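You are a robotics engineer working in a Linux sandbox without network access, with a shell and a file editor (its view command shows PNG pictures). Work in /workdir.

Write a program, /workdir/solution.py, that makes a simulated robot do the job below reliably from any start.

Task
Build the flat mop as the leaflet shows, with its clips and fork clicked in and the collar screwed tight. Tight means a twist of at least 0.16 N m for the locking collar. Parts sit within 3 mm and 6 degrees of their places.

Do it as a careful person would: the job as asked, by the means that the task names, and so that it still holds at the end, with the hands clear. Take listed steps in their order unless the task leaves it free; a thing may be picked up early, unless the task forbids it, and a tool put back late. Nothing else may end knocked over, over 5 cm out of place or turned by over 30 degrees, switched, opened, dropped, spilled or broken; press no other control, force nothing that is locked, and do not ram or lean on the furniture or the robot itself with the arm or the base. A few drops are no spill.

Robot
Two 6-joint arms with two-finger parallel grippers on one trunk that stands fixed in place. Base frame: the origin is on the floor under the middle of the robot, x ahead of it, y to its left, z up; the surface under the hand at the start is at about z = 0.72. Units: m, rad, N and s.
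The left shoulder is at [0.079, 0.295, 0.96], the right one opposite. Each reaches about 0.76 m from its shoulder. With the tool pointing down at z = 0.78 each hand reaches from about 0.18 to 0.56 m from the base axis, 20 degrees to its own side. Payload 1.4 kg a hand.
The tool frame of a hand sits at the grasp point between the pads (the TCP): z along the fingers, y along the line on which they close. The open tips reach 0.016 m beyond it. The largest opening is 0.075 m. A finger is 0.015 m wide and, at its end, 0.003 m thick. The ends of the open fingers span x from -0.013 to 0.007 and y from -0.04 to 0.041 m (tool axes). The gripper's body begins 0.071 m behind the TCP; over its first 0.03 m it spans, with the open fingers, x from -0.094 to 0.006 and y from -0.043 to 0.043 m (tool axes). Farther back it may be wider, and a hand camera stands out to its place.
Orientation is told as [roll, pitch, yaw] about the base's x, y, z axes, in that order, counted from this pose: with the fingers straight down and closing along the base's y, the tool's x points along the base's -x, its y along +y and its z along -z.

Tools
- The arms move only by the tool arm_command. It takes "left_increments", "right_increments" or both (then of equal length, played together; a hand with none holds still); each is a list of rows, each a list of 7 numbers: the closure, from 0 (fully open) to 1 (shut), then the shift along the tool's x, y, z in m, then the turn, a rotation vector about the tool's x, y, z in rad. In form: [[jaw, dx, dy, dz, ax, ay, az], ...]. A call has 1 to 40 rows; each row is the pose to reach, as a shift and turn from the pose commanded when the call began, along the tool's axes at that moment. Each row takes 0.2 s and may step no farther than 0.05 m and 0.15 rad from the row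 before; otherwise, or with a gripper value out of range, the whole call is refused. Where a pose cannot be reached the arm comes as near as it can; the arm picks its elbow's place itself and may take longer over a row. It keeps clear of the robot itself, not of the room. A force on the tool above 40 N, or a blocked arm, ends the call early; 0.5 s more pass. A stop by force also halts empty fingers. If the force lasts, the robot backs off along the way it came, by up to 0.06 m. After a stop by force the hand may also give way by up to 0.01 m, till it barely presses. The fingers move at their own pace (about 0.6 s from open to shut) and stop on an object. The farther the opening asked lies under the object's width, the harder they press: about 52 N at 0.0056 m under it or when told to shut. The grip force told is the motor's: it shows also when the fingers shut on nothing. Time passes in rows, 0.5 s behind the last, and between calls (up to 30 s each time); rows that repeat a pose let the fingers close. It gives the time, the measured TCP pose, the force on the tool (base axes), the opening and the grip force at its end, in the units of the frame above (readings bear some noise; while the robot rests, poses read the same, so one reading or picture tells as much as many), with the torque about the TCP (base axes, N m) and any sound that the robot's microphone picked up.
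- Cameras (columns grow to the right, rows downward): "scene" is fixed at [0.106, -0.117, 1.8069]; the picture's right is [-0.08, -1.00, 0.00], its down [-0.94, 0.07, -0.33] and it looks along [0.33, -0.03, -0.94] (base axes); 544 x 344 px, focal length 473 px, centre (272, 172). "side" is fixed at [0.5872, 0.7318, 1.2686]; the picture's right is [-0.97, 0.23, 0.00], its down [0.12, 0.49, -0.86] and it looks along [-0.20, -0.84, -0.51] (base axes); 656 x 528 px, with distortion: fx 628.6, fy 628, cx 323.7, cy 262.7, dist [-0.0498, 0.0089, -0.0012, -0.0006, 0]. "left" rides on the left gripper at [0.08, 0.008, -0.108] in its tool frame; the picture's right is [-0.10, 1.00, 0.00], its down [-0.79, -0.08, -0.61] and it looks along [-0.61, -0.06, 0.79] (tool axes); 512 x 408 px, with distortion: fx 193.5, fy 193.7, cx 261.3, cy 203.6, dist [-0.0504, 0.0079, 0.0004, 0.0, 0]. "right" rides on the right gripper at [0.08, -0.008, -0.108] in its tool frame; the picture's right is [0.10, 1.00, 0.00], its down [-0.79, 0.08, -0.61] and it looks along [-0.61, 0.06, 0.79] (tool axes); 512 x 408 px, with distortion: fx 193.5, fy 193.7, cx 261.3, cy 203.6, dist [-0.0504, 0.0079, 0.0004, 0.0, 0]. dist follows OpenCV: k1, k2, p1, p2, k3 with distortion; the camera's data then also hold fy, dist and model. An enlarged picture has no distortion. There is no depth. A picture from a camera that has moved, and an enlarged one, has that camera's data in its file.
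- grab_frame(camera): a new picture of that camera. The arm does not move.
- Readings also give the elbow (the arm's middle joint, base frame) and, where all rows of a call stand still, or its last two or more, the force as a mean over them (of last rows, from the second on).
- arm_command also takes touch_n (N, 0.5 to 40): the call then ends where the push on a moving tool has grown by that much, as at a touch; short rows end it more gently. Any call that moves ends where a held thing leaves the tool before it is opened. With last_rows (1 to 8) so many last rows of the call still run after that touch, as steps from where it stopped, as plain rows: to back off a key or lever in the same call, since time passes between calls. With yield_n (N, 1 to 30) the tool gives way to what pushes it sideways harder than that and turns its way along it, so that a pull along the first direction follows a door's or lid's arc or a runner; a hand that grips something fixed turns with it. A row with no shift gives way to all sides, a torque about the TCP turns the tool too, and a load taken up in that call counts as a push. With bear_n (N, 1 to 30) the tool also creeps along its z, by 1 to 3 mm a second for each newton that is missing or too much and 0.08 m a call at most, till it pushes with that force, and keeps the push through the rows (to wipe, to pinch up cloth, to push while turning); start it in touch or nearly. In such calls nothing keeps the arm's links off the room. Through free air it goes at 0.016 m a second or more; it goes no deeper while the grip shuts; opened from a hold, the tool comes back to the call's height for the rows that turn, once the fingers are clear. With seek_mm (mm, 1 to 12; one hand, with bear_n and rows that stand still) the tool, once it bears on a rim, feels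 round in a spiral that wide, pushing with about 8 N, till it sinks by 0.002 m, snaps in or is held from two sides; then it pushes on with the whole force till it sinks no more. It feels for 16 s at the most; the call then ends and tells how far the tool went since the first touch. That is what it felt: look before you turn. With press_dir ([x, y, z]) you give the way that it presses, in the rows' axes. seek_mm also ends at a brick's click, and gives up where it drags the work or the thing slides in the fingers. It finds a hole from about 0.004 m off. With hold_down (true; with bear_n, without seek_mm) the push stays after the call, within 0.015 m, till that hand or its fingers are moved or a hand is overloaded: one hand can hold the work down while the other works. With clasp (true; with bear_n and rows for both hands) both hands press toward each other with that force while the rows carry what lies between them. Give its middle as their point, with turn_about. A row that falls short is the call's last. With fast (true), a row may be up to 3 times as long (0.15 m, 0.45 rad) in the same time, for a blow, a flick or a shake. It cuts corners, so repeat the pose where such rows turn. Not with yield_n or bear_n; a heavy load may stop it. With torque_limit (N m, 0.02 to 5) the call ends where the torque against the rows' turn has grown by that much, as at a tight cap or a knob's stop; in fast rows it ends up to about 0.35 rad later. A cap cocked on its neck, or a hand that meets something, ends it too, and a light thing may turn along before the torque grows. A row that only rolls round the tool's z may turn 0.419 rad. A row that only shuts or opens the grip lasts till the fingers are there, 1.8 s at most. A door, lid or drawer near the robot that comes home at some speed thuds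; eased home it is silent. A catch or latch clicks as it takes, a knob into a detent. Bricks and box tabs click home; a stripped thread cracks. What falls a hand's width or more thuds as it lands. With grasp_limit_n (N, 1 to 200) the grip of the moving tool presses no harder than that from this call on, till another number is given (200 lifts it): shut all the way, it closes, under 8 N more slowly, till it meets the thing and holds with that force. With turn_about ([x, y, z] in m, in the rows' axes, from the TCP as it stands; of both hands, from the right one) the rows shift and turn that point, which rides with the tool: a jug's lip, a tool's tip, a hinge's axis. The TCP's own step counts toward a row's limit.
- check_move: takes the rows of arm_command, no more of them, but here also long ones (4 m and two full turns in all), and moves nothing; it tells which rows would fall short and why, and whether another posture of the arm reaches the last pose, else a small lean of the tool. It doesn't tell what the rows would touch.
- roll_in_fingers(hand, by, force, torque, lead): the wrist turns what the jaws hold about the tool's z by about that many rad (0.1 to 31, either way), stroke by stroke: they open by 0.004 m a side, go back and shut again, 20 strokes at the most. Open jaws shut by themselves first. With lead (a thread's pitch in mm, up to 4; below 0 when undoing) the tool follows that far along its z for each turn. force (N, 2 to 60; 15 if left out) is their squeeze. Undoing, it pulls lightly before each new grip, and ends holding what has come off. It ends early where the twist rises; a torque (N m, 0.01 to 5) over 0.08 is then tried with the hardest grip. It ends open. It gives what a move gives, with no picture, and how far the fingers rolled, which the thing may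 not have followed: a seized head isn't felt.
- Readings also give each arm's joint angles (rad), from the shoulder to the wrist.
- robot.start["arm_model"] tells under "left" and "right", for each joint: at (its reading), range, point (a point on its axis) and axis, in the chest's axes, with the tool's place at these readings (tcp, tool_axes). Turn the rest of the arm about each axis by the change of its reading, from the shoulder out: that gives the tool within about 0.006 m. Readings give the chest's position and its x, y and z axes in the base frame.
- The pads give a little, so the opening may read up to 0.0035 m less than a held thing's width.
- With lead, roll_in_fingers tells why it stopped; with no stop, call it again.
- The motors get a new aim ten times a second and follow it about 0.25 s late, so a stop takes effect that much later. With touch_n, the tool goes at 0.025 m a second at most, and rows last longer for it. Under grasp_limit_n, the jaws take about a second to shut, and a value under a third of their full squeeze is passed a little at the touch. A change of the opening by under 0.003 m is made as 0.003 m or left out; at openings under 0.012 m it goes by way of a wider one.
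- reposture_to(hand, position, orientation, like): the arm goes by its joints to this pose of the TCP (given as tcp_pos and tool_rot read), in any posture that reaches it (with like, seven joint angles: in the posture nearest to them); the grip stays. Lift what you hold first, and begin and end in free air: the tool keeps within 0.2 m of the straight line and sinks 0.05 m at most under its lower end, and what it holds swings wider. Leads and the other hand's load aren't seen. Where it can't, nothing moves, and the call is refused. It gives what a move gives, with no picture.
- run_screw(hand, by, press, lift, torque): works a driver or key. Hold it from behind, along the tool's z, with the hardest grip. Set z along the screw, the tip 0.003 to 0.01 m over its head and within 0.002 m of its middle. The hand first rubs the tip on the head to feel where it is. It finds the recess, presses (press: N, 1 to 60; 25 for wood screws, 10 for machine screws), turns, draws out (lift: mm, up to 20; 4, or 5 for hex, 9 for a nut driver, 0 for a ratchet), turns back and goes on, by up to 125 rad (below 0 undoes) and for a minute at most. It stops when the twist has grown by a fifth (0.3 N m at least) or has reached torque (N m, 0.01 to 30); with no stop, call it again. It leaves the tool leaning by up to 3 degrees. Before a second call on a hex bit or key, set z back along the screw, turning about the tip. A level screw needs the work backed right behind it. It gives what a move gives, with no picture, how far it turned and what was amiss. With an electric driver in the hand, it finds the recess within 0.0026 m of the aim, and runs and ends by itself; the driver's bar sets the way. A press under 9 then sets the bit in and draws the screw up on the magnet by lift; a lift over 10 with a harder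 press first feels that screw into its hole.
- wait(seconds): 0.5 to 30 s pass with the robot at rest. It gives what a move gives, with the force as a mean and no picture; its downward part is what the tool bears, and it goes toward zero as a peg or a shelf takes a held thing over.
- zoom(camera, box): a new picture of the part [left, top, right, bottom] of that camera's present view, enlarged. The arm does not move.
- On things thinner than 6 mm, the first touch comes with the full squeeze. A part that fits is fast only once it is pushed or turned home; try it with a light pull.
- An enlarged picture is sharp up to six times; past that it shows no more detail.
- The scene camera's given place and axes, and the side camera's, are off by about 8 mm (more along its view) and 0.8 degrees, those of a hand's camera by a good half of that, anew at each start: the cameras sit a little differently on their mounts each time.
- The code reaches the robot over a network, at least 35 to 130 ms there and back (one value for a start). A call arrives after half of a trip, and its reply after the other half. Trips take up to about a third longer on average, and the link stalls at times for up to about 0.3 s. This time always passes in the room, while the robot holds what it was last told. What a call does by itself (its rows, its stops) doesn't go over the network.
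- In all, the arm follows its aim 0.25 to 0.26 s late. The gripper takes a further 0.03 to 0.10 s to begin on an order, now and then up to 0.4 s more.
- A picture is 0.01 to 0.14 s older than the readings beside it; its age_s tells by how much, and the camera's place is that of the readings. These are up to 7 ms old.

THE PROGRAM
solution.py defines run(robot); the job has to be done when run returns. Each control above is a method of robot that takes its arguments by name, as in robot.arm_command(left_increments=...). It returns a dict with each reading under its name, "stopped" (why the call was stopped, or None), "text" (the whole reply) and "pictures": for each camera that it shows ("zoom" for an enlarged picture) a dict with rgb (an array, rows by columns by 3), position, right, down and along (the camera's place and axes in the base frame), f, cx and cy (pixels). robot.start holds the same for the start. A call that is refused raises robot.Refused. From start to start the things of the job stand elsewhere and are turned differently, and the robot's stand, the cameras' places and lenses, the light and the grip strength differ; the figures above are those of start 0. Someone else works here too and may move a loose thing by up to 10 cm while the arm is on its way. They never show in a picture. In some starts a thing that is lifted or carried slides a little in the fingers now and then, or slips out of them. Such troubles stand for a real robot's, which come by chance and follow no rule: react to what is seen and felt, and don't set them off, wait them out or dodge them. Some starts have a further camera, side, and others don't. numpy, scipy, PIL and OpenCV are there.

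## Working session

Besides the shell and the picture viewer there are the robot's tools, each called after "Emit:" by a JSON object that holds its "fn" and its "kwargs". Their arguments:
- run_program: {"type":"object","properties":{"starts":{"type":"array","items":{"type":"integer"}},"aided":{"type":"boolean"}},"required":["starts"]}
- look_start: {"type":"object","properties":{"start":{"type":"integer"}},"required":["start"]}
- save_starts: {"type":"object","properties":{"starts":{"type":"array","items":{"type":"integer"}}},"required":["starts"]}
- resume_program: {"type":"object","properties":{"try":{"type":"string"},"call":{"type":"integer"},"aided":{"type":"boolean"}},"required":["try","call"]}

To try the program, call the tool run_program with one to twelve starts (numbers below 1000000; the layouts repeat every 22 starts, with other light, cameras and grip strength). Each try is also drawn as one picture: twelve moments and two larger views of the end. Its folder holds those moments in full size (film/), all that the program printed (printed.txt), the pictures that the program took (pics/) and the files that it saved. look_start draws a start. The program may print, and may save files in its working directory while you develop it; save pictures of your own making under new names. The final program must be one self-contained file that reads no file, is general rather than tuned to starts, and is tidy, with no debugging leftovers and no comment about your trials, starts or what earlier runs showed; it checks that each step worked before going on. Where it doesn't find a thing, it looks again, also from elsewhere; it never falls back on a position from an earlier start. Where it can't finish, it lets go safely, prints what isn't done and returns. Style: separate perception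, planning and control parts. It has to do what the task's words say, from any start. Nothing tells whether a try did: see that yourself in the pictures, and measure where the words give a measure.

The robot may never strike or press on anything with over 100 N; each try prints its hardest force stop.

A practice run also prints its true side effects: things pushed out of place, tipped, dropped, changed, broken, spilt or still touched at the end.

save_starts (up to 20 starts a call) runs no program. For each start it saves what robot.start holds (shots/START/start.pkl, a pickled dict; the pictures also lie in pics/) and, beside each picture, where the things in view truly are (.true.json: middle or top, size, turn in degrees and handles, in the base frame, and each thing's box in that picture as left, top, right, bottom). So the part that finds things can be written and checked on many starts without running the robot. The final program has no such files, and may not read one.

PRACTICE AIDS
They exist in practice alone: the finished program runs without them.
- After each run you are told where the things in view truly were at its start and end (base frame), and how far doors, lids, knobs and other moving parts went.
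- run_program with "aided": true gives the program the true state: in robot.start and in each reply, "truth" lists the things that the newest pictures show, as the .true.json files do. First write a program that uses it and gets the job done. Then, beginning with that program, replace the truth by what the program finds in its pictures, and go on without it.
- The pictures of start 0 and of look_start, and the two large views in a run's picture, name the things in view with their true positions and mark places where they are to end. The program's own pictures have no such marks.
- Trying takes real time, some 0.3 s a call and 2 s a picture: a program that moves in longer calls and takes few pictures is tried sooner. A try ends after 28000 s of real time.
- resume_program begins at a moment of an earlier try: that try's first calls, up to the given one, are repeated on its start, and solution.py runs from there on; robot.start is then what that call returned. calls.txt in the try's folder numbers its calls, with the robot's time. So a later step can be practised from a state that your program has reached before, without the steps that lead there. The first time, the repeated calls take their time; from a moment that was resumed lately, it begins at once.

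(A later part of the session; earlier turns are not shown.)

View /workdir/view/a.png

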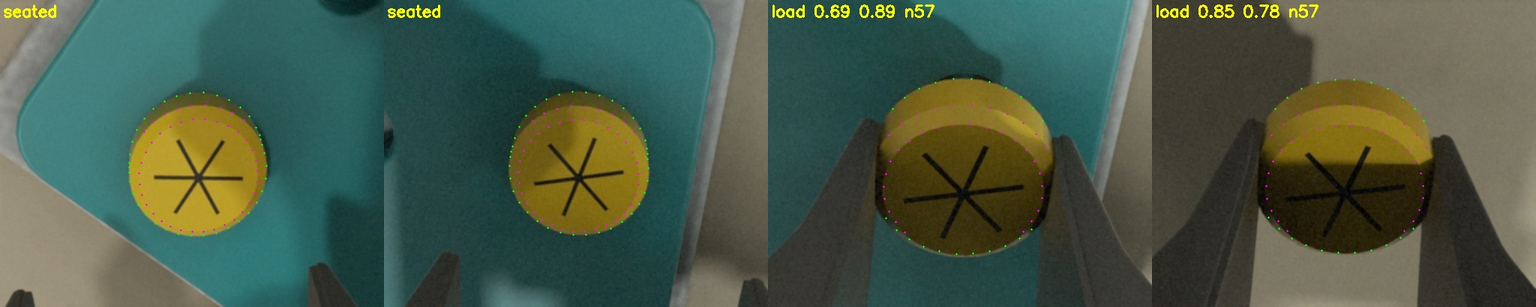

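```bash
cd /workdir && ls -la . src tools runs | head -100 && wc -l src/*.py tools/*.py
```

```text
.:
total 140
drwxr-xr-x  9 agent agent  4096 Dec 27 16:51 .
drwxr-xr-x 22 root  root   4096 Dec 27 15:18 ..
-rw-r--r--  1 agent agent  2349 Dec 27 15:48 exp.py
drwxr-xr-x  2 agent agent  4096 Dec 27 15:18 pics
drwxr-xr-x 27 agent agent  4096 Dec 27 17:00 runs
drwxr-xr-x 22 agent agent  4096 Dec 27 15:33 shots
-rw-r--r--  1 agent agent 95129 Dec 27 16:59 solution.py
drwxr-xr-x  2 agent agent  4096 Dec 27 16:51 src
drwxr-xr-x  3 agent agent  4096 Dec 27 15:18 start0
drwxr-xr-x  2 agent agent  4096 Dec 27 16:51 tools
drwxr-xr-x  2 agent agent  4096 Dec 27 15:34 view

runs:
total 108
drwxr-xr-x 27 agent agent 4096 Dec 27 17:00 .
drwxr-xr-x  9 agent agent 4096 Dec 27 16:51 ..
drwxr-xr-x  4 agent agent 4096 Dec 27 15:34 002_start0
drwxr-xr-x  4 agent agent 4096 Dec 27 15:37 003_start0
drwxr-xr-x  4 agent agent 4096 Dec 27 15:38 004_start0
drwxr-xr-x  4 agent agent 4096 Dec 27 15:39 005_start0
drwxr-xr-x  4 agent agent 4096 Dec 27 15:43 006_start0
drwxr-xr-x  4 agent agent 4096 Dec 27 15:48 007_start1
drwxr-xr-x  4 agent agent 4096 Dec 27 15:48 007_start12
drwxr-xr-x  4 agent agent 4096 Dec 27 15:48 007_start7
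drwxr-xr-x  4 agent agent 4096 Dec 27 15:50 008_start1
drwxr-xr-x  4 agent agent 4096 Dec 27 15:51 008_start12
drwxr-xr-x  4 agent agent 4096 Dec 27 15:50 008_start7
drwxr-xr-x  4 agent agent 4096 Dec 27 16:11 009_start1
drwxr-xr-x  4 agent agent 4096 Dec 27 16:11 009_start3
drwxr-xr-x  4 agent agent 4096 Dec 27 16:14 010_start11
drwxr-xr-x  4 agent agent 4096 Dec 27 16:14 010_start14
drwxr-xr-x  4 agent agent 4096 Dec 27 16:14 010_start15
drwxr-xr-x  4 agent agent 4096 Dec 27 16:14 010_start17
drwxr-xr-x  4 agent agent 4096 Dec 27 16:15 010_start18
drwxr-xr-x  4 agent agent 4096 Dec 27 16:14 010_start2
drwxr-xr-x  4 agent agent 4096 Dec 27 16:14 010_start5
drwxr-xr-x  4 agent agent 4096 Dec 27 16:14 010_start9
drwxr-xr-x  4 agent agent 4096 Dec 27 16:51 011_start0
drwxr-xr-x  4 agent agent 4096 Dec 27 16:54 012_start0
drwxr-xr-x  4 agent agent 4096 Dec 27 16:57 013_start0
drwxr-xr-x  4 agent agent 4096 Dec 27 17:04 014_start0

src:
total 116
drwxr-xr-x 2 agent agent  4096 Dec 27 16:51 .
drwxr-xr-x 9 agent agent  4096 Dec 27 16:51 ..
-rw-r--r-- 1 agent agent  6384 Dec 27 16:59 a_geometry.py
-rw-r--r-- 1 agent agent  3135 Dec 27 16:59 b_kinematics.py
-rw-r--r-- 1 agent agent 12745 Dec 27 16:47 c_models.py
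-rw-r--r-- 1 agent agent 14841 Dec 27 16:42 d_perception.py
-rw-r--r-- 1 agent agent  3382 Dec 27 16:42 e_calibration.py
-rw-r--r-- 1 agent agent  5593 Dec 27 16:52 e_search.py
-rw-r--r-- 1 agent agent  9330 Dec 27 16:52 e_vision.py
-rw-r--r-- 1 agent agent  7054 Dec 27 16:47 f_planning.py
-rw-r--r-- 1 agent agent  7387 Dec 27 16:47 g_transfer.py
-rw-r--r-- 1 agent agent  6533 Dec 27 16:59 h_control.py
-rw-r--r-- 1 agent agent  9598 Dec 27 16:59 i_worker.py
-rw-r--r-- 1 agent agent  2636 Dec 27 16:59 j_main.py

tools:
total 80
drwxr-xr-x 2 agent agent 4096 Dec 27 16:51 .
drwxr-xr-x 9 agent agent 4096 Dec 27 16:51 ..
-rw-r--r-- 1 agent agent 2386 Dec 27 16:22 D.py
-rw-r--r-- 1 agent agent  273 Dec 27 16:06 S.py
-rw-r--r-- 1 agent agent  395 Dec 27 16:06 build.py
-rw-r--r-- 1 agent agent 4215 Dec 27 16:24 dims.py
-rw-r--r-- 1 agent agent 1242 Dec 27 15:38 kin.py
-rw-r--r-- 1 agent agent 2851 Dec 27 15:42 lab.py
-rw-r--r-- 1 agent agent 1047 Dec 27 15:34 lay.py
-rw-r--r-- 1 agent agent  573 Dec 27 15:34 mont.py
-rw-r--r-- 1 agent agent 7841 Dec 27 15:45 pm.py
-rwxr-xr-x 1 agent agent  108 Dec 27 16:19 py
-rw-r--r-- 1 agent agent  790 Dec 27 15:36 reach.py
-rw-r--r-- 1 agent agent  472 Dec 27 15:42 show.py
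-rw-r--r-- 1 agent agent 3601 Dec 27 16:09 x_collect.py
-rw-r--r-- 1 agent agent 6166 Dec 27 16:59 x_debug.py
-rw-r--r-- 1 agent agent  321 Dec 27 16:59 x_exp.py
   202 src/a_geometry.py
    63 src/b_kinematics.py
   276 src/c_models.py
   279 src/d_perception.py
    67 src/e_calibration.py
   116 src/e_search.py
   197 src/e_vision.py
   132 src/f_planning.py
   143 src/g_transfer.py
   150 src/h_control.py
   188 src/i_worker.py
    45 src/j_main.py
    32 tools/D.py
     6 tools/S.py
     8 tools/build.py
    40 tools/dims.py
    27 tools/kin.py
    45 tools/lab.py
    15 tools/lay.py
    12 tools/mont.py
   124 tools/pm.py
    16 tools/reach.py
     7 tools/show.py
    53 tools/x_collect.py
    93 tools/x_debug.py
     7 tools/x_exp.py
  2343 total
```

```bash
cd /workdir && cat src/a_geometry.py src/b_kinematics.py
```

```text
"""Builds the flat mop with two arms: clips, fork, socket, pin, tube and collar.

The file has four parts: geometry and part models, perception, planning and control.
Poses are 4 x 4 matrices; units are m, rad, N and s.
"""
import itertools
import re
from dataclasses import dataclass, field
from functools import cached_property

import cv2
import numpy as np
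from scipy.sparse.csgraph import dijkstra
from scipy.spatial import ConvexHull
from scipy.spatial.distance import cdist
from scipy.spatial.transform import Rotation

MM = 1e-3
DEG = np.pi / 180
X, Y, Z = np.eye(3)
TABLE_Z = 0.72


class Trouble(Exception):
    """A step did not work out; the message says how."""


# =============================================================================
# Geometry
# =============================================================================

def unit(v):
    v = np.asarray(v, float)
    return v / np.maximum(np.linalg.norm(v, axis=-1, keepdims=True), 1e-12)


def rot(vector):
    return cv2.Rodrigues(np.asarray(vector, float))[0]


def rotvec(R):
    return Rotation.from_matrix(R).as_rotvec()


def pose(R=None, p=(0, 0, 0)):
    T = np.eye(4)
    if R is not None:
        T[:3, :3] = R
    T[:3, 3] = p
    return T


def shift(v):
    return pose(None, v)


def turn(vector, about=(0, 0, 0)):
    R = rot(vector)
    return pose(R, about - R @ about)


def inv(T):
    return pose(T[:3, :3].T, -T[:3, :3].T @ T[:3, 3])


def apply(T, points):
    return np.asarray(points) @ T[:3, :3].T + T[:3, 3]


def nudge(T, step):
    """T shifted by step[:3] and turned about its own origin by step[3:], in the outer axes."""
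    return pose(rot(step[3:]) @ T[:3, :3], T[:3, 3] + step[:3])


def gap(A, B):
    """The step that nudges A onto B."""
    return np.r_[B[:3, 3] - A[:3, 3], rotvec(B[:3, :3] @ A[:3, :3].T)]


def between(A, B, share):
    return nudge(A, gap(A, B) * share)


def angle(a, b):
    return np.arccos(np.clip(unit(a) @ unit(b), -1, 1))


def wrap(a, period=2 * np.pi):
    return (a + period / 2) % period - period / 2


def ramp(x, low, high):
    return np.clip((x - low) / (high - low), 0, 1)


def heading(v):
    return np.arctan2(v[1], v[0])


def align(a, b):
    """The least rotation that takes direction a onto b."""
    axis = np.cross(a, b)
    if np.linalg.norm(axis) < 1e-9:
        axis = np.cross(a, X if abs(a[0]) < 0.9 else Y)
    return rot(unit(axis) * angle(a, b))


def frame_along(axis, origin=(0, 0, 0)):
    return pose(align(Z, axis), origin)


def transforms(R, p):
    """Poses (..., 4, 4) from rotations (..., 3, 3) and places (..., 3)."""
    T = np.zeros(np.broadcast_shapes(np.shape(R)[:-2], np.shape(p)[:-1]) + (4, 4))
    T[..., :3, :3], T[..., :3, 3], T[..., 3, 3] = R, p, 1
    return T


def spins(axis, angles):
    """Rotations (..., 3, 3) about one axis."""
    K = np.cross(np.eye(3), axis)
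    a = np.asarray(angles, float)[..., None, None]
    return np.eye(3) + np.sin(a) * K + (1 - np.cos(a)) * K @ K


class Solid:
    """A convex body, kept as its corners and its bounding planes."""

    def __init__(self, corners, planes=None):
        self.corners = np.asarray(corners, float)
        if planes is None:
            planes = ConvexHull(self.corners).equations
            planes = planes[np.unique(np.round(planes, 6), axis=0, return_index=True)[1]]
        self.planes = planes
        self.low, self.high = self.corners.min(axis=0), self.corners.max(axis=0)

    def moved(self, T):
        return Solid(apply(T, self.corners), self.planes @ inv(T))

    def grown(self, margin):
        solid = Solid(self.corners, self.planes - (0, 0, 0, margin))
        solid.low, solid.high = self.low - margin, self.high + margin
        return solid

    def crossed(self, eye, points, margin=0.0):
        """Whether the line of sight from eye to each point runs through the body."""
        height = self.planes[:, :3] @ eye + self.planes[:, 3] - margin
        slope = (points - eye) @ self.planes[:, :3].T
        slope[np.abs(slope) < 1e-12] = 1e-12
        at = -height / slope
        enter = np.where(slope < 0, at, 0).max(axis=1)
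        leave = np.where(slope > 0, at, 1).min(axis=1)
        return np.maximum(enter, 0) < np.minimum(leave, 1)

    def distance(self, points):
        """A lower bound of each point's distance from the body; below zero inside."""
        return (points @ self.planes[:, :3].T + self.planes[:, 3]).max(axis=-1)

    def edges(self):
        """Both ends of every edge and the normals of the two faces that meet in it."""
        hull = ConvexHull(self.corners)
        normals = hull.equations[:, :3]
        face, corner = np.nonzero(hull.neighbors > np.arange(len(normals))[:, None])
        other = hull.neighbors[face, corner]
        bent = (normals[face] * normals[other]).sum(axis=1) < 0.9999
        ends = [self.corners[hull.simplices[face, (corner + k) % 3]][bent] for k in (1, 2)]
        return ends[0], ends[1], normals[face][bent], normals[other][bent]

    def skin(self, spacing):
        """Points spread over the surface about that far apart, with their normals."""
        hull = ConvexHull(self.corners)
        a, b, c = self.corners[hull.simplices].transpose(1, 0, 2)
        area = np.cumsum(np.linalg.norm(np.cross(b - a, c - a), axis=1)) / 2
        k = np.arange(int(area[-1] / spacing**2) + 1) + 0.5
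        face = np.searchsorted(area, k / len(k) * area[-1])
        u, v = np.sqrt(k * 0.7548777 % 1)[:, None], (k * 0.5698403 % 1)[:, None]
        return a[face] * (1 - u) + b[face] * u * (1 - v) + c[face] * u * v, hull.equations[face, :3]

    def cloud(self, spacing):
        return np.vstack([self.corners, self.skin(spacing)[0]])


def hidden(solids, eye, points, margin=0.0):
    """Whether any of the solids lies between the eye and each point."""
    result = np.zeros(len(points), bool)
    for solid in solids:
        result |= solid.crossed(eye, points, margin)
    return result


def box(low, high):
    return Solid(list(itertools.product(*zip(low, high))))


def ring(radius, z, count=32):
    a = (np.arange(count) + 0.5) * 2 * np.pi / count
    return np.c_[radius * np.cos(a), radius * np.sin(a), np.full(count, z)]


def drum(profile, frame=np.eye(4), count=32):
    """A round convex body about the frame's z from (radius, z) pairs."""
    return Solid(apply(frame, np.vstack([ring(r, z, count) for r, z in profile])))


# =============================================================================
# The arms' kinematics
# =============================================================================

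HANDS = ("left", "right")
ARM_BASE = {"left": np.array([0.06, 0.3, 0.96]), "right": np.array([0.06, -0.3, 0.96])}
TOOL_DOWN = np.diag([-1.0, 1.0, -1.0])
SHOULDER_OUT, UPPER_ARM, FOREARM, FOREARM_BEND = 0.02, 0.264, 0.25224, 0.24017
WRIST_LINK = 0.074
WRIST_IN_TOOL = np.array([-0.044, 0.0, -0.1663])
JOINT_AXES = np.array([Z, Y, Y, Y, X, Z])
JOINT_STIFFNESS = np.array([80.0, 80, 80, 12, 12, 12])
JOINT_LOW = np.array([-2.58, -1.535, FOREARM_BEND, -1.535, -1.535, -2.059])
JOINT_HIGH = np.array([2.58, 2.059, 3.054, 1.535, 1.535, 2.059])


def tool_pose(p, yaw=0.0, tilt=0.0):
    """Fingers closing level; a positive tilt points them along the yaw with the camera below."""
    return pose(rot(Z * yaw) @ rot(-Y * tilt) @ TOOL_DOWN, p)


def links(hand, q):
    """The frames (..., 7, 4, 4) behind each of the six joints and at the tool, for angles (..., 6)."""
    offsets = (ARM_BASE[hand], SHOULDER_OUT * X, UPPER_ARM * Z, FOREARM * rot(-Y * FOREARM_BEND)[:, 2],
               WRIST_LINK * Z, 0 * Z)
    frames = [np.eye(4)]
    for k, (offset, axis) in enumerate(zip(offsets, JOINT_AXES)):
        frames.append(frames[-1] @ transforms(spins(axis, q[..., k]), offset))
    return np.stack(frames[1:] + [frames[-1] @ shift(-WRIST_IN_TOOL)], axis=-3)


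def forward(hand, q):
    return links(hand, np.asarray(q))[..., -1, :, :]


def give(hand, q, point, force, torque=0 * Z):
    """By how much the joints' aims must lead them for the hand to exert this force at a point, and this torque."""
    frames = links(hand, q)[:6]
    axes = (frames[:, :3, :3] @ JOINT_AXES[..., None])[..., 0]
    return (axes * (np.cross(point - frames[:, :3, 3], force) + torque)).sum(axis=1) / JOINT_STIFFNESS


def inverse(hand, T):
    """Elbow-up joint angles for poses (..., 4, 4), their least room to a limit, and the spare reach."""
    R = T[..., :3, :3]
    wrist = T[..., :3, 3] + R @ WRIST_IN_TOOL - ARM_BASE[hand]
    q0 = np.arctan2(wrist[..., 1], wrist[..., 0])
    out = np.stack([np.cos(q0), np.sin(q0), 0 * q0], axis=-1)
    side = np.stack([-np.sin(q0), np.cos(q0), 0 * q0], axis=-1)
    lateral = np.einsum("...i,...ij->...j", side, R)
    pitch = wrap(np.arctan2((out * R[..., 2]).sum(-1), R[..., 2, 2]) - 2.4) + 2.4
    r = np.hypot(wrist[..., 0], wrist[..., 1]) - SHOULDER_OUT - WRIST_LINK * np.sin(pitch)
    h = wrist[..., 2] - WRIST_LINK * np.cos(pitch)
    span = np.hypot(r, h)
    bend = np.arccos(np.clip((span**2 - UPPER_ARM**2 - FOREARM**2) / (2 * UPPER_ARM * FOREARM), -1, 1))
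    q1 = np.arctan2(r, h) - np.arctan2(FOREARM * np.sin(bend), UPPER_ARM + FOREARM * np.cos(bend))
    q2 = bend + FOREARM_BEND
    q = np.stack([q0, q1, q2, pitch - q1 - q2, -np.arcsin(np.clip(lateral[..., 2], -1, 1)),
                  np.arctan2(lateral[..., 0], lateral[..., 1])], axis=-1)
    room = np.minimum(q - JOINT_LOW, JOINT_HIGH - q)
    return q, np.delete(room, 2, axis=-1).min(axis=-1), np.minimum(UPPER_ARM + FOREARM - span, span - 0.095)
```

```bash
cd /workdir && cat src/c_models.py
```

```text
# =============================================================================
# Models of the parts and the hands
# =============================================================================

COLOURS = TEAL, YELLOW, RED, DARK, GREY, WOOD, METAL, CLOTH = range(8)
ALONG_X = rot(Y * np.pi / 2)


@dataclass
class Shape:
    """What a camera can see of a rigid thing: convex solids with their colours, their edges and their skin.

    An edge sample has the columns: point, tangent, the normals of its two faces, rounding, colour.
    A skin sample has: point, normal, colour.
    """
    solids: list
    colours: list
    edges: np.ndarray
    skin: np.ndarray

    def moved(self, T):
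        edges, skin = self.edges.copy(), self.skin.copy()
        for samples, vectors in ((edges, 4), (skin, 2)):
            for k in range(vectors):
                samples[:, 3 * k:3 * k + 3] = samples[:, 3 * k:3 * k + 3] @ T[:3, :3].T
            samples[:, :3] += T[:3, 3]
        return Shape([solid.moved(T) for solid in self.solids], self.colours, edges, skin)

    def __add__(self, other):
        return Shape(self.solids + other.solids, self.colours + other.colours,
                     np.vstack([self.edges, other.edges]), np.vstack([self.skin, other.skin]))

    @property
    def corners(self):
        return np.vstack([solid.corners for solid in self.solids])


def sample_lines(a, b, spacing):
    """Points along the lines from a to b, and the line that each one belongs to."""
    counts = np.maximum(1, np.round(np.linalg.norm(b - a, axis=1) / spacing)).astype(int)
    line = np.repeat(np.arange(len(a)), counts)
    share = np.concatenate([(np.arange(n) + 0.5) / n for n in counts])
    return a[line] + (b - a)[line] * share[:, None], line


def body(colour, solids, rounding=0.8 * MM, spacing=2.5 * MM):
    edges, skin = [], []
    for solid in solids:
        a, b, left, right = solid.edges()
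        points, line = sample_lines(a, b, spacing)
        left, right = left[line], right[line]
        core = points - rounding * (left + right) / (1 + np.maximum((left * right).sum(1, keepdims=True), 0))
        edges.append(np.c_[core, unit(b - a)[line], left, right, np.tile([rounding, colour], (len(line), 1))])
        points, normals = solid.skin(1.6 * spacing)
        skin.append(np.c_[points, normals, np.full(len(points), colour)])
    return Shape(list(solids), [colour] * len(solids), np.vstack(edges), np.vstack(skin))


def rim(colour, outline, frame, spacing=2.5 * MM):
    """The edge of an opening in the face whose normal is the frame's z."""
    following = np.roll(outline, -1, axis=0)
    points, line = sample_lines(outline, following, spacing)
    edges = np.c_[points, unit(following - outline)[line], np.tile([*Z, *Z, 0, colour], (len(line), 1))]
    return Shape([], [], edges, np.zeros((0, 7))).moved(frame)


def mm(*values):
    return np.array(values, float) * MM


def mm_box(x, y, z):
    return box(*mm(x, y, z).T)


def mm_drum(*profile, frame=np.eye(4), count=32):
    return drum(mm(*profile), frame, count)


def cross_hole(colour, radius, x, z):
    """The mouth of a hole along x, in the face that looks away from the middle."""
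    return rim(colour, ring(radius * MM, 0, 16), pose(rot(Y * np.sign(x) * np.pi / 2), mm(x, 0, z)))


PLATE_TOP = 18 * MM
CLIP_HOLES = mm((95, 23, 0), (95, -23, 0), (-95, 23, 0), (-95, -23, 0))
CLIP_STEM, CLIP_HEIGHT = mm(9, 19)
RECESS_DEPTH, FORK_BASE, FORK_HALF, FORK_HEIGHT, HINGE_HEIGHT = mm(8, 14.3, 21.5, 43.8, 32.8)
SOCKET_HEIGHT, SOCKET_BORE, SOCKET_THREAD = mm(78, 40, 17.5)
PIN_LENGTH, TUBE_LENGTH, COLLAR_HEIGHT, STAND_HEIGHT, STAND_FLOOR = mm(46, 212, 27, 50, 8)


def plate_shape():
    corners = [ring(12.2 * MM, z * MM) + mm(x, y, 0) for x in (-117.5, 117.5) for y in (-35.2, 35.2) for z in (0, -11.5)]
    shape = body(TEAL, [Solid(np.vstack(corners))], 0.3 * MM, 4 * MM)
    for hole in CLIP_HOLES:
        shape += rim(TEAL, ring(7.9 * MM, 0, 16), shift(hole))
    recess = mm((22.5, 17.5, 0), (-22.5, 17.5, 0), (-22.5, -17.5, 0), (22.5, -17.5, 0))
    shape += rim(TEAL, recess, np.eye(4), 4 * MM)
    cloth = mm_box((-135, 135), (-52.5, 52.5), (-18, -12.5))
    return shape + Shape([cloth], [CLOTH], shape.edges[:0], shape.skin[:0])


def clip_shape():
    return body(YELLOW, [mm_drum((7.1, 0.4), (7.1, 9)), mm_drum((14, 9), (14, 16.8), (12, 19))], 0.2 * MM)


def fork_shape():
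    solids = [mm_box((-21.5, 21.5), (-16.4, 16.4), (0, 14.3))]
    holes = []
    for side in (-1, 1):
        top = [(10.9 * np.cos(a), 32.9 + 10.9 * np.sin(a)) for a in np.linspace(0, np.pi, 11)]
        profile = top + [(-10.9, 14.3), (10.9, 14.3)]
        solids.append(Solid(mm(*[(side * x, y, z) for x in (12.5, 21.6) for y, z in profile])))
        solids.append(mm_box((-12.6, 12.6), (side * 13.8, side * 16.6), (14.3, 19.5)))
        outer = cross_hole(DARK, 3.7, 21.6, 32.8)
        holes += [outer.moved(turn(Z * np.pi * (side < 0))), outer.moved(turn(Z * np.pi * (side < 0)) @ shift(mm(-34.1, 0, 0)))]
    return sum(holes, body(DARK, solids))


def socket_shape():
    shape = body(GREY, [mm_box((-11.8, 11.8), (-11, 11), (0, 33.4)), mm_drum((16, 33.4), (16, 60.3)),
                        mm_drum((14.15, 60.3), (14.15, 78))], 0.5 * MM)
    shape += rim(GREY, ring(11.5 * MM, 0), shift(Z * SOCKET_HEIGHT))
    return shape + cross_hole(GREY, 3.2, 11.8, 18.2) + cross_hole(GREY, 3.2, -11.8, 18.2)


def pin_shape():
    shaft = mm_drum((2.45, 0), (2.45, 43.6), (0.8, 46), frame=pose(ALONG_X), count=16)
    return body(RED, [mm_box((-23.8, 0), (-7.9, 7.9), (-7.9, 7.9))], 1.5 * MM, 2 * MM) + body(RED, [shaft], 0, 2 * MM)


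def tube_shape():
    return (body(METAL, [mm_drum((11, 0), (11, 190))], 0.3 * MM, 4 * MM)
            + body(DARK, [mm_drum((8, 190), (8, 210), (6.5, 212))], 0.3 * MM))


def collar_shape():
    shape = body(RED, [mm_drum((19.7, 0), (19.7, 20.4)), mm_drum((18, 20.4), (18, 27))], 0.4 * MM)
    return (shape + rim(RED, ring(11.7 * MM, 0), shift(Z * COLLAR_HEIGHT))
            + rim(RED, ring(14.7 * MM, 0), turn(X * np.pi)))


def stand_shape():
    return body(WOOD, [mm_box((-35, 35), (-35, 35), (0, 50))], 0.3 * MM, 4 * MM)


def leaflet_shape():
    """The leaning sheet with its large picture of the plate, which lies over the origin."""
    def sheet(colour, sides, ends, lift):
        return body(colour, [Solid(mm(*[(0.516 * s - 24 - lift + d, y, 0.855 * s) for s in ends for y in sides
                                        for d in (0, 0.5)]))], 0, 8 * MM)

    prop = Solid(mm(*[(x, y, z) for x, z in ((-23, 0), (137, 265), (170, 0)) for y in (-108, 312)]))
    paper, picture = sheet(CLOTH, (-108, 312), (0, 310), 0), sheet(TEAL, (-86, 86), (14, 80), 1)
    return picture + Shape([prop], [CLOTH], paper.edges, paper.skin[::12])


FINGER_TIP = mm((5.8, 16, 2.8), (-5.3, 16, 1.7), (-21.5, -3, 3.8), (5.7, -3, 6.3))
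FINGER_MIDDLE = mm((5.7, -3, 6.3), (-21.5, -3, 3.8), (-43, -30, 15), (6, -30, 17))
FINGER_ROOT = mm((6, -30, 17), (-43, -30, 15), (-94, -55, 22), (-94, -66, 22), (7, -66, 22), (7, -55, 22))
FINGERS = [[Solid([(x, side * y, z) for x, z, thickness in profile for y in (0, thickness)])
            for profile in (FINGER_TIP, FINGER_MIDDLE, FINGER_ROOT)] for side in (-1, 1)]
FINGER_REACH, WIDEST = mm(16, 75)
PADS, CAMERA = mm((0, 0, 11), (80, 0, -108))
HAND_BODY = [mm_box((-94, 6), (-43, 43), (-87, -58)), mm_box((-94, -70), (-20, 20), (-110, -87)),
             mm_drum((30, -190), (30, -87), frame=shift(mm(-44, 0, 0)), count=12),
             mm_box((-14, 78), (-12, 12), (-130, -114)),
             mm_box((-16, 16), (-23, 23), (-14, 14)).moved(pose(rot(-Y * 37 * DEG), mm(91, 0, -121)))]
FINGER_CLOUDS = [np.vstack([solid.cloud(9 * MM) for solid in finger]) for finger in FINGERS]
BODY_CLOUD = np.vstack([solid.cloud(14 * MM) for solid in HAND_BODY])


def finger_solids(width):
    return [solid.moved(shift(Y * side * width / 2)) for side, finger in zip((-1, 1), FINGERS) for solid in finger]


def hand_cloud(width):
    return np.vstack([BODY_CLOUD, FINGER_CLOUDS[0] - Y * width / 2, FINGER_CLOUDS[1] + Y * width / 2])


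def fingertips_shape(width):
    shape = body(DARK, finger_solids(width)[::3], 0, 1.2 * MM)
    shape.edges = shape.edges[shape.edges[:, 2] > FINGER_TIP[:, 1].min() + 0.5 * MM]
    return shape


def resting(shape, R):
    """The pose in which the shape, turned by R, lies on the table over the origin."""
    corners = shape.corners @ R.T
    middle = (corners.min(axis=0) + corners.max(axis=0)) / 2
    return pose(R, (-middle[0], -middle[1], TABLE_Z - corners[:, 2].min()))


@dataclass
class Grasp:
    """The tool's pose in a part's frame, the part's width between the pads, and how much less it is liked."""
    tool: np.ndarray
    width: float
    cost: float = 0.0


def pinches(point, axis, width, cost=0.0, short=0.0):
    """Grasps of a point of a part along a closing axis, from every side; the pads may stop short of it (all in mm)."""
    R = align(Y, axis) @ spins(Y, np.arange(0, 360, 3.75) * DEG)
    return [Grasp(T, width * MM, cost) for T in transforms(R, mm(*point) - R @ (PADS + short * MM * Z))]


@dataclass(eq=False)
class Kind:
    """A kind of part: its shape, how it can lie on the table and how it can be held.

    Its first rest is the usual one. It looks the same after a turn by the period about its z (0: any turn).
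    """
    name: str
    shape: Shape
    colour: int
    period: float
    rests: list
    grasps: list = field(default_factory=list)
    centred: bool = True

    def __post_init__(self):
        self.rests = [resting(self.shape, rot(vector)) if self.centred else shift(TABLE_Z * Z) for vector in self.rests]
        corners = self.shape.corners
        self.middle = (corners.min(axis=0) + corners.max(axis=0)) / 2
        self.radius = np.linalg.norm(corners - self.middle, axis=1).max()
        self.hull = Solid(corners)
        self.cloud = np.vstack([solid.cloud(10 * MM) for solid in self.shape.solids])
        self.twins = transforms(spins(Z, np.arange(0, 6.28, self.period or 15 * DEG)), 0 * Z)
        self.grasps = [grasp for grasp in self.grasps if min(
            solid.distance(apply(grasp.tool, BODY_CLOUD)).min() for solid in self.shape.solids) > 8 * MM]

    def twin_near(self, T, other):
        """The pose that looks like T and is turned least from the other."""
        R = T[:3, :3].T @ other[:3, :3]
        spin = np.arctan2(R[1, 0] - R[0, 1], R[0, 0] + R[1, 1])
        return T @ turn(Z * (spin - wrap(spin, self.period) if self.period else spin))


UPRIGHT, ON_SIDE, ON_END, UPSIDE_DOWN = 0 * X, X * np.pi / 2, Y * np.pi / 2, X * np.pi
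PLATE = Kind("plate", plate_shape(), TEAL, np.pi, [UPRIGHT])
LEAFLET = Kind("leaflet", leaflet_shape(), TEAL, 2 * np.pi, [UPRIGHT], centred=False)
STAND = Kind("stand", stand_shape(), WOOD, np.pi / 2, [UPRIGHT])
CLIP = Kind("clip", clip_shape(), YELLOW, 0, [UPRIGHT, UPSIDE_DOWN, ON_SIDE, X * 52.7 * DEG],
            pinches((0, 0, 16), Y, 28) + pinches((0, 0, 18), Y, 28, 0.3))
FORK = Kind("fork", fork_shape(), DARK, np.pi, [ON_SIDE, UPRIGHT, ON_END],
            pinches((0, 0, 27), X, 43) + pinches((17, 0, 22), Z, 44, 2) + pinches((17, 0, 22), -Z, 44, 2))
SOCKET = Kind("socket", socket_shape(), GREY, np.pi, [UPRIGHT, UPSIDE_DOWN, ON_SIDE, ON_END],
              [grasp for a in range(0, 180, 30) for grasp in pinches((0, 0, 47), rot(Z * a * DEG) @ X, 32)])
PIN = Kind("pin", pin_shape(), RED, 2 * np.pi, [UPRIGHT],
           [grasp for sign in (1, -1) for grasp in pinches((-14, 0, 2), sign * Y, 16) + pinches((-12, 0, 0), sign * X, 24, 4, 9)])
TUBE = Kind("tube", tube_shape(), METAL, 0, [ON_SIDE],
            pinches((0, 0, 100), Y, 22) + pinches((0, 0, 135), Y, 22, 0.3) + pinches((0, 0, 170), Y, 22, 0.6))
COLLAR = Kind("collar", collar_shape(), RED, 0, [UPRIGHT, UPSIDE_DOWN, ON_SIDE], pinches((0, 0, 11), Y, 39))


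@dataclass
class Step:
    """A step of the leaflet: the part's seats in the plate's frame, the way in (in its own axes) and how deep."""
    kind: Kind
    seats: list
    way: np.ndarray
    depth: float


FORK_SEAT = shift(-RECESS_DEPTH * Z)
SOCKET_SEAT = FORK_SEAT @ shift(FORK_BASE * Z)
TUBE_SEAT = SOCKET_SEAT @ shift((SOCKET_HEIGHT - SOCKET_BORE) * Z)
COLLAR_SEAT = SOCKET_SEAT @ shift((SOCKET_HEIGHT - SOCKET_THREAD) * Z)
PIN_SEATS = [turn(Z * a) @ FORK_SEAT @ shift((-FORK_HALF, 0, HINGE_HEIGHT)) for a in (0, np.pi)]
STEPS = [Step(CLIP, [shift(hole - CLIP_STEM * Z) for hole in CLIP_HOLES], -Z, CLIP_STEM)] * 4 + [
    Step(FORK, [FORK_SEAT], -Z, RECESS_DEPTH),
    Step(SOCKET, [SOCKET_SEAT], -Z, FORK_HEIGHT - FORK_BASE),
    Step(PIN, PIN_SEATS, X, PIN_LENGTH),
    Step(TUBE, [TUBE_SEAT], -Z, SOCKET_BORE),
    Step(COLLAR, [COLLAR_SEAT], -Z, TUBE_SEAT[2, 3] + TUBE_LENGTH - COLLAR_SEAT[2, 3])]
```

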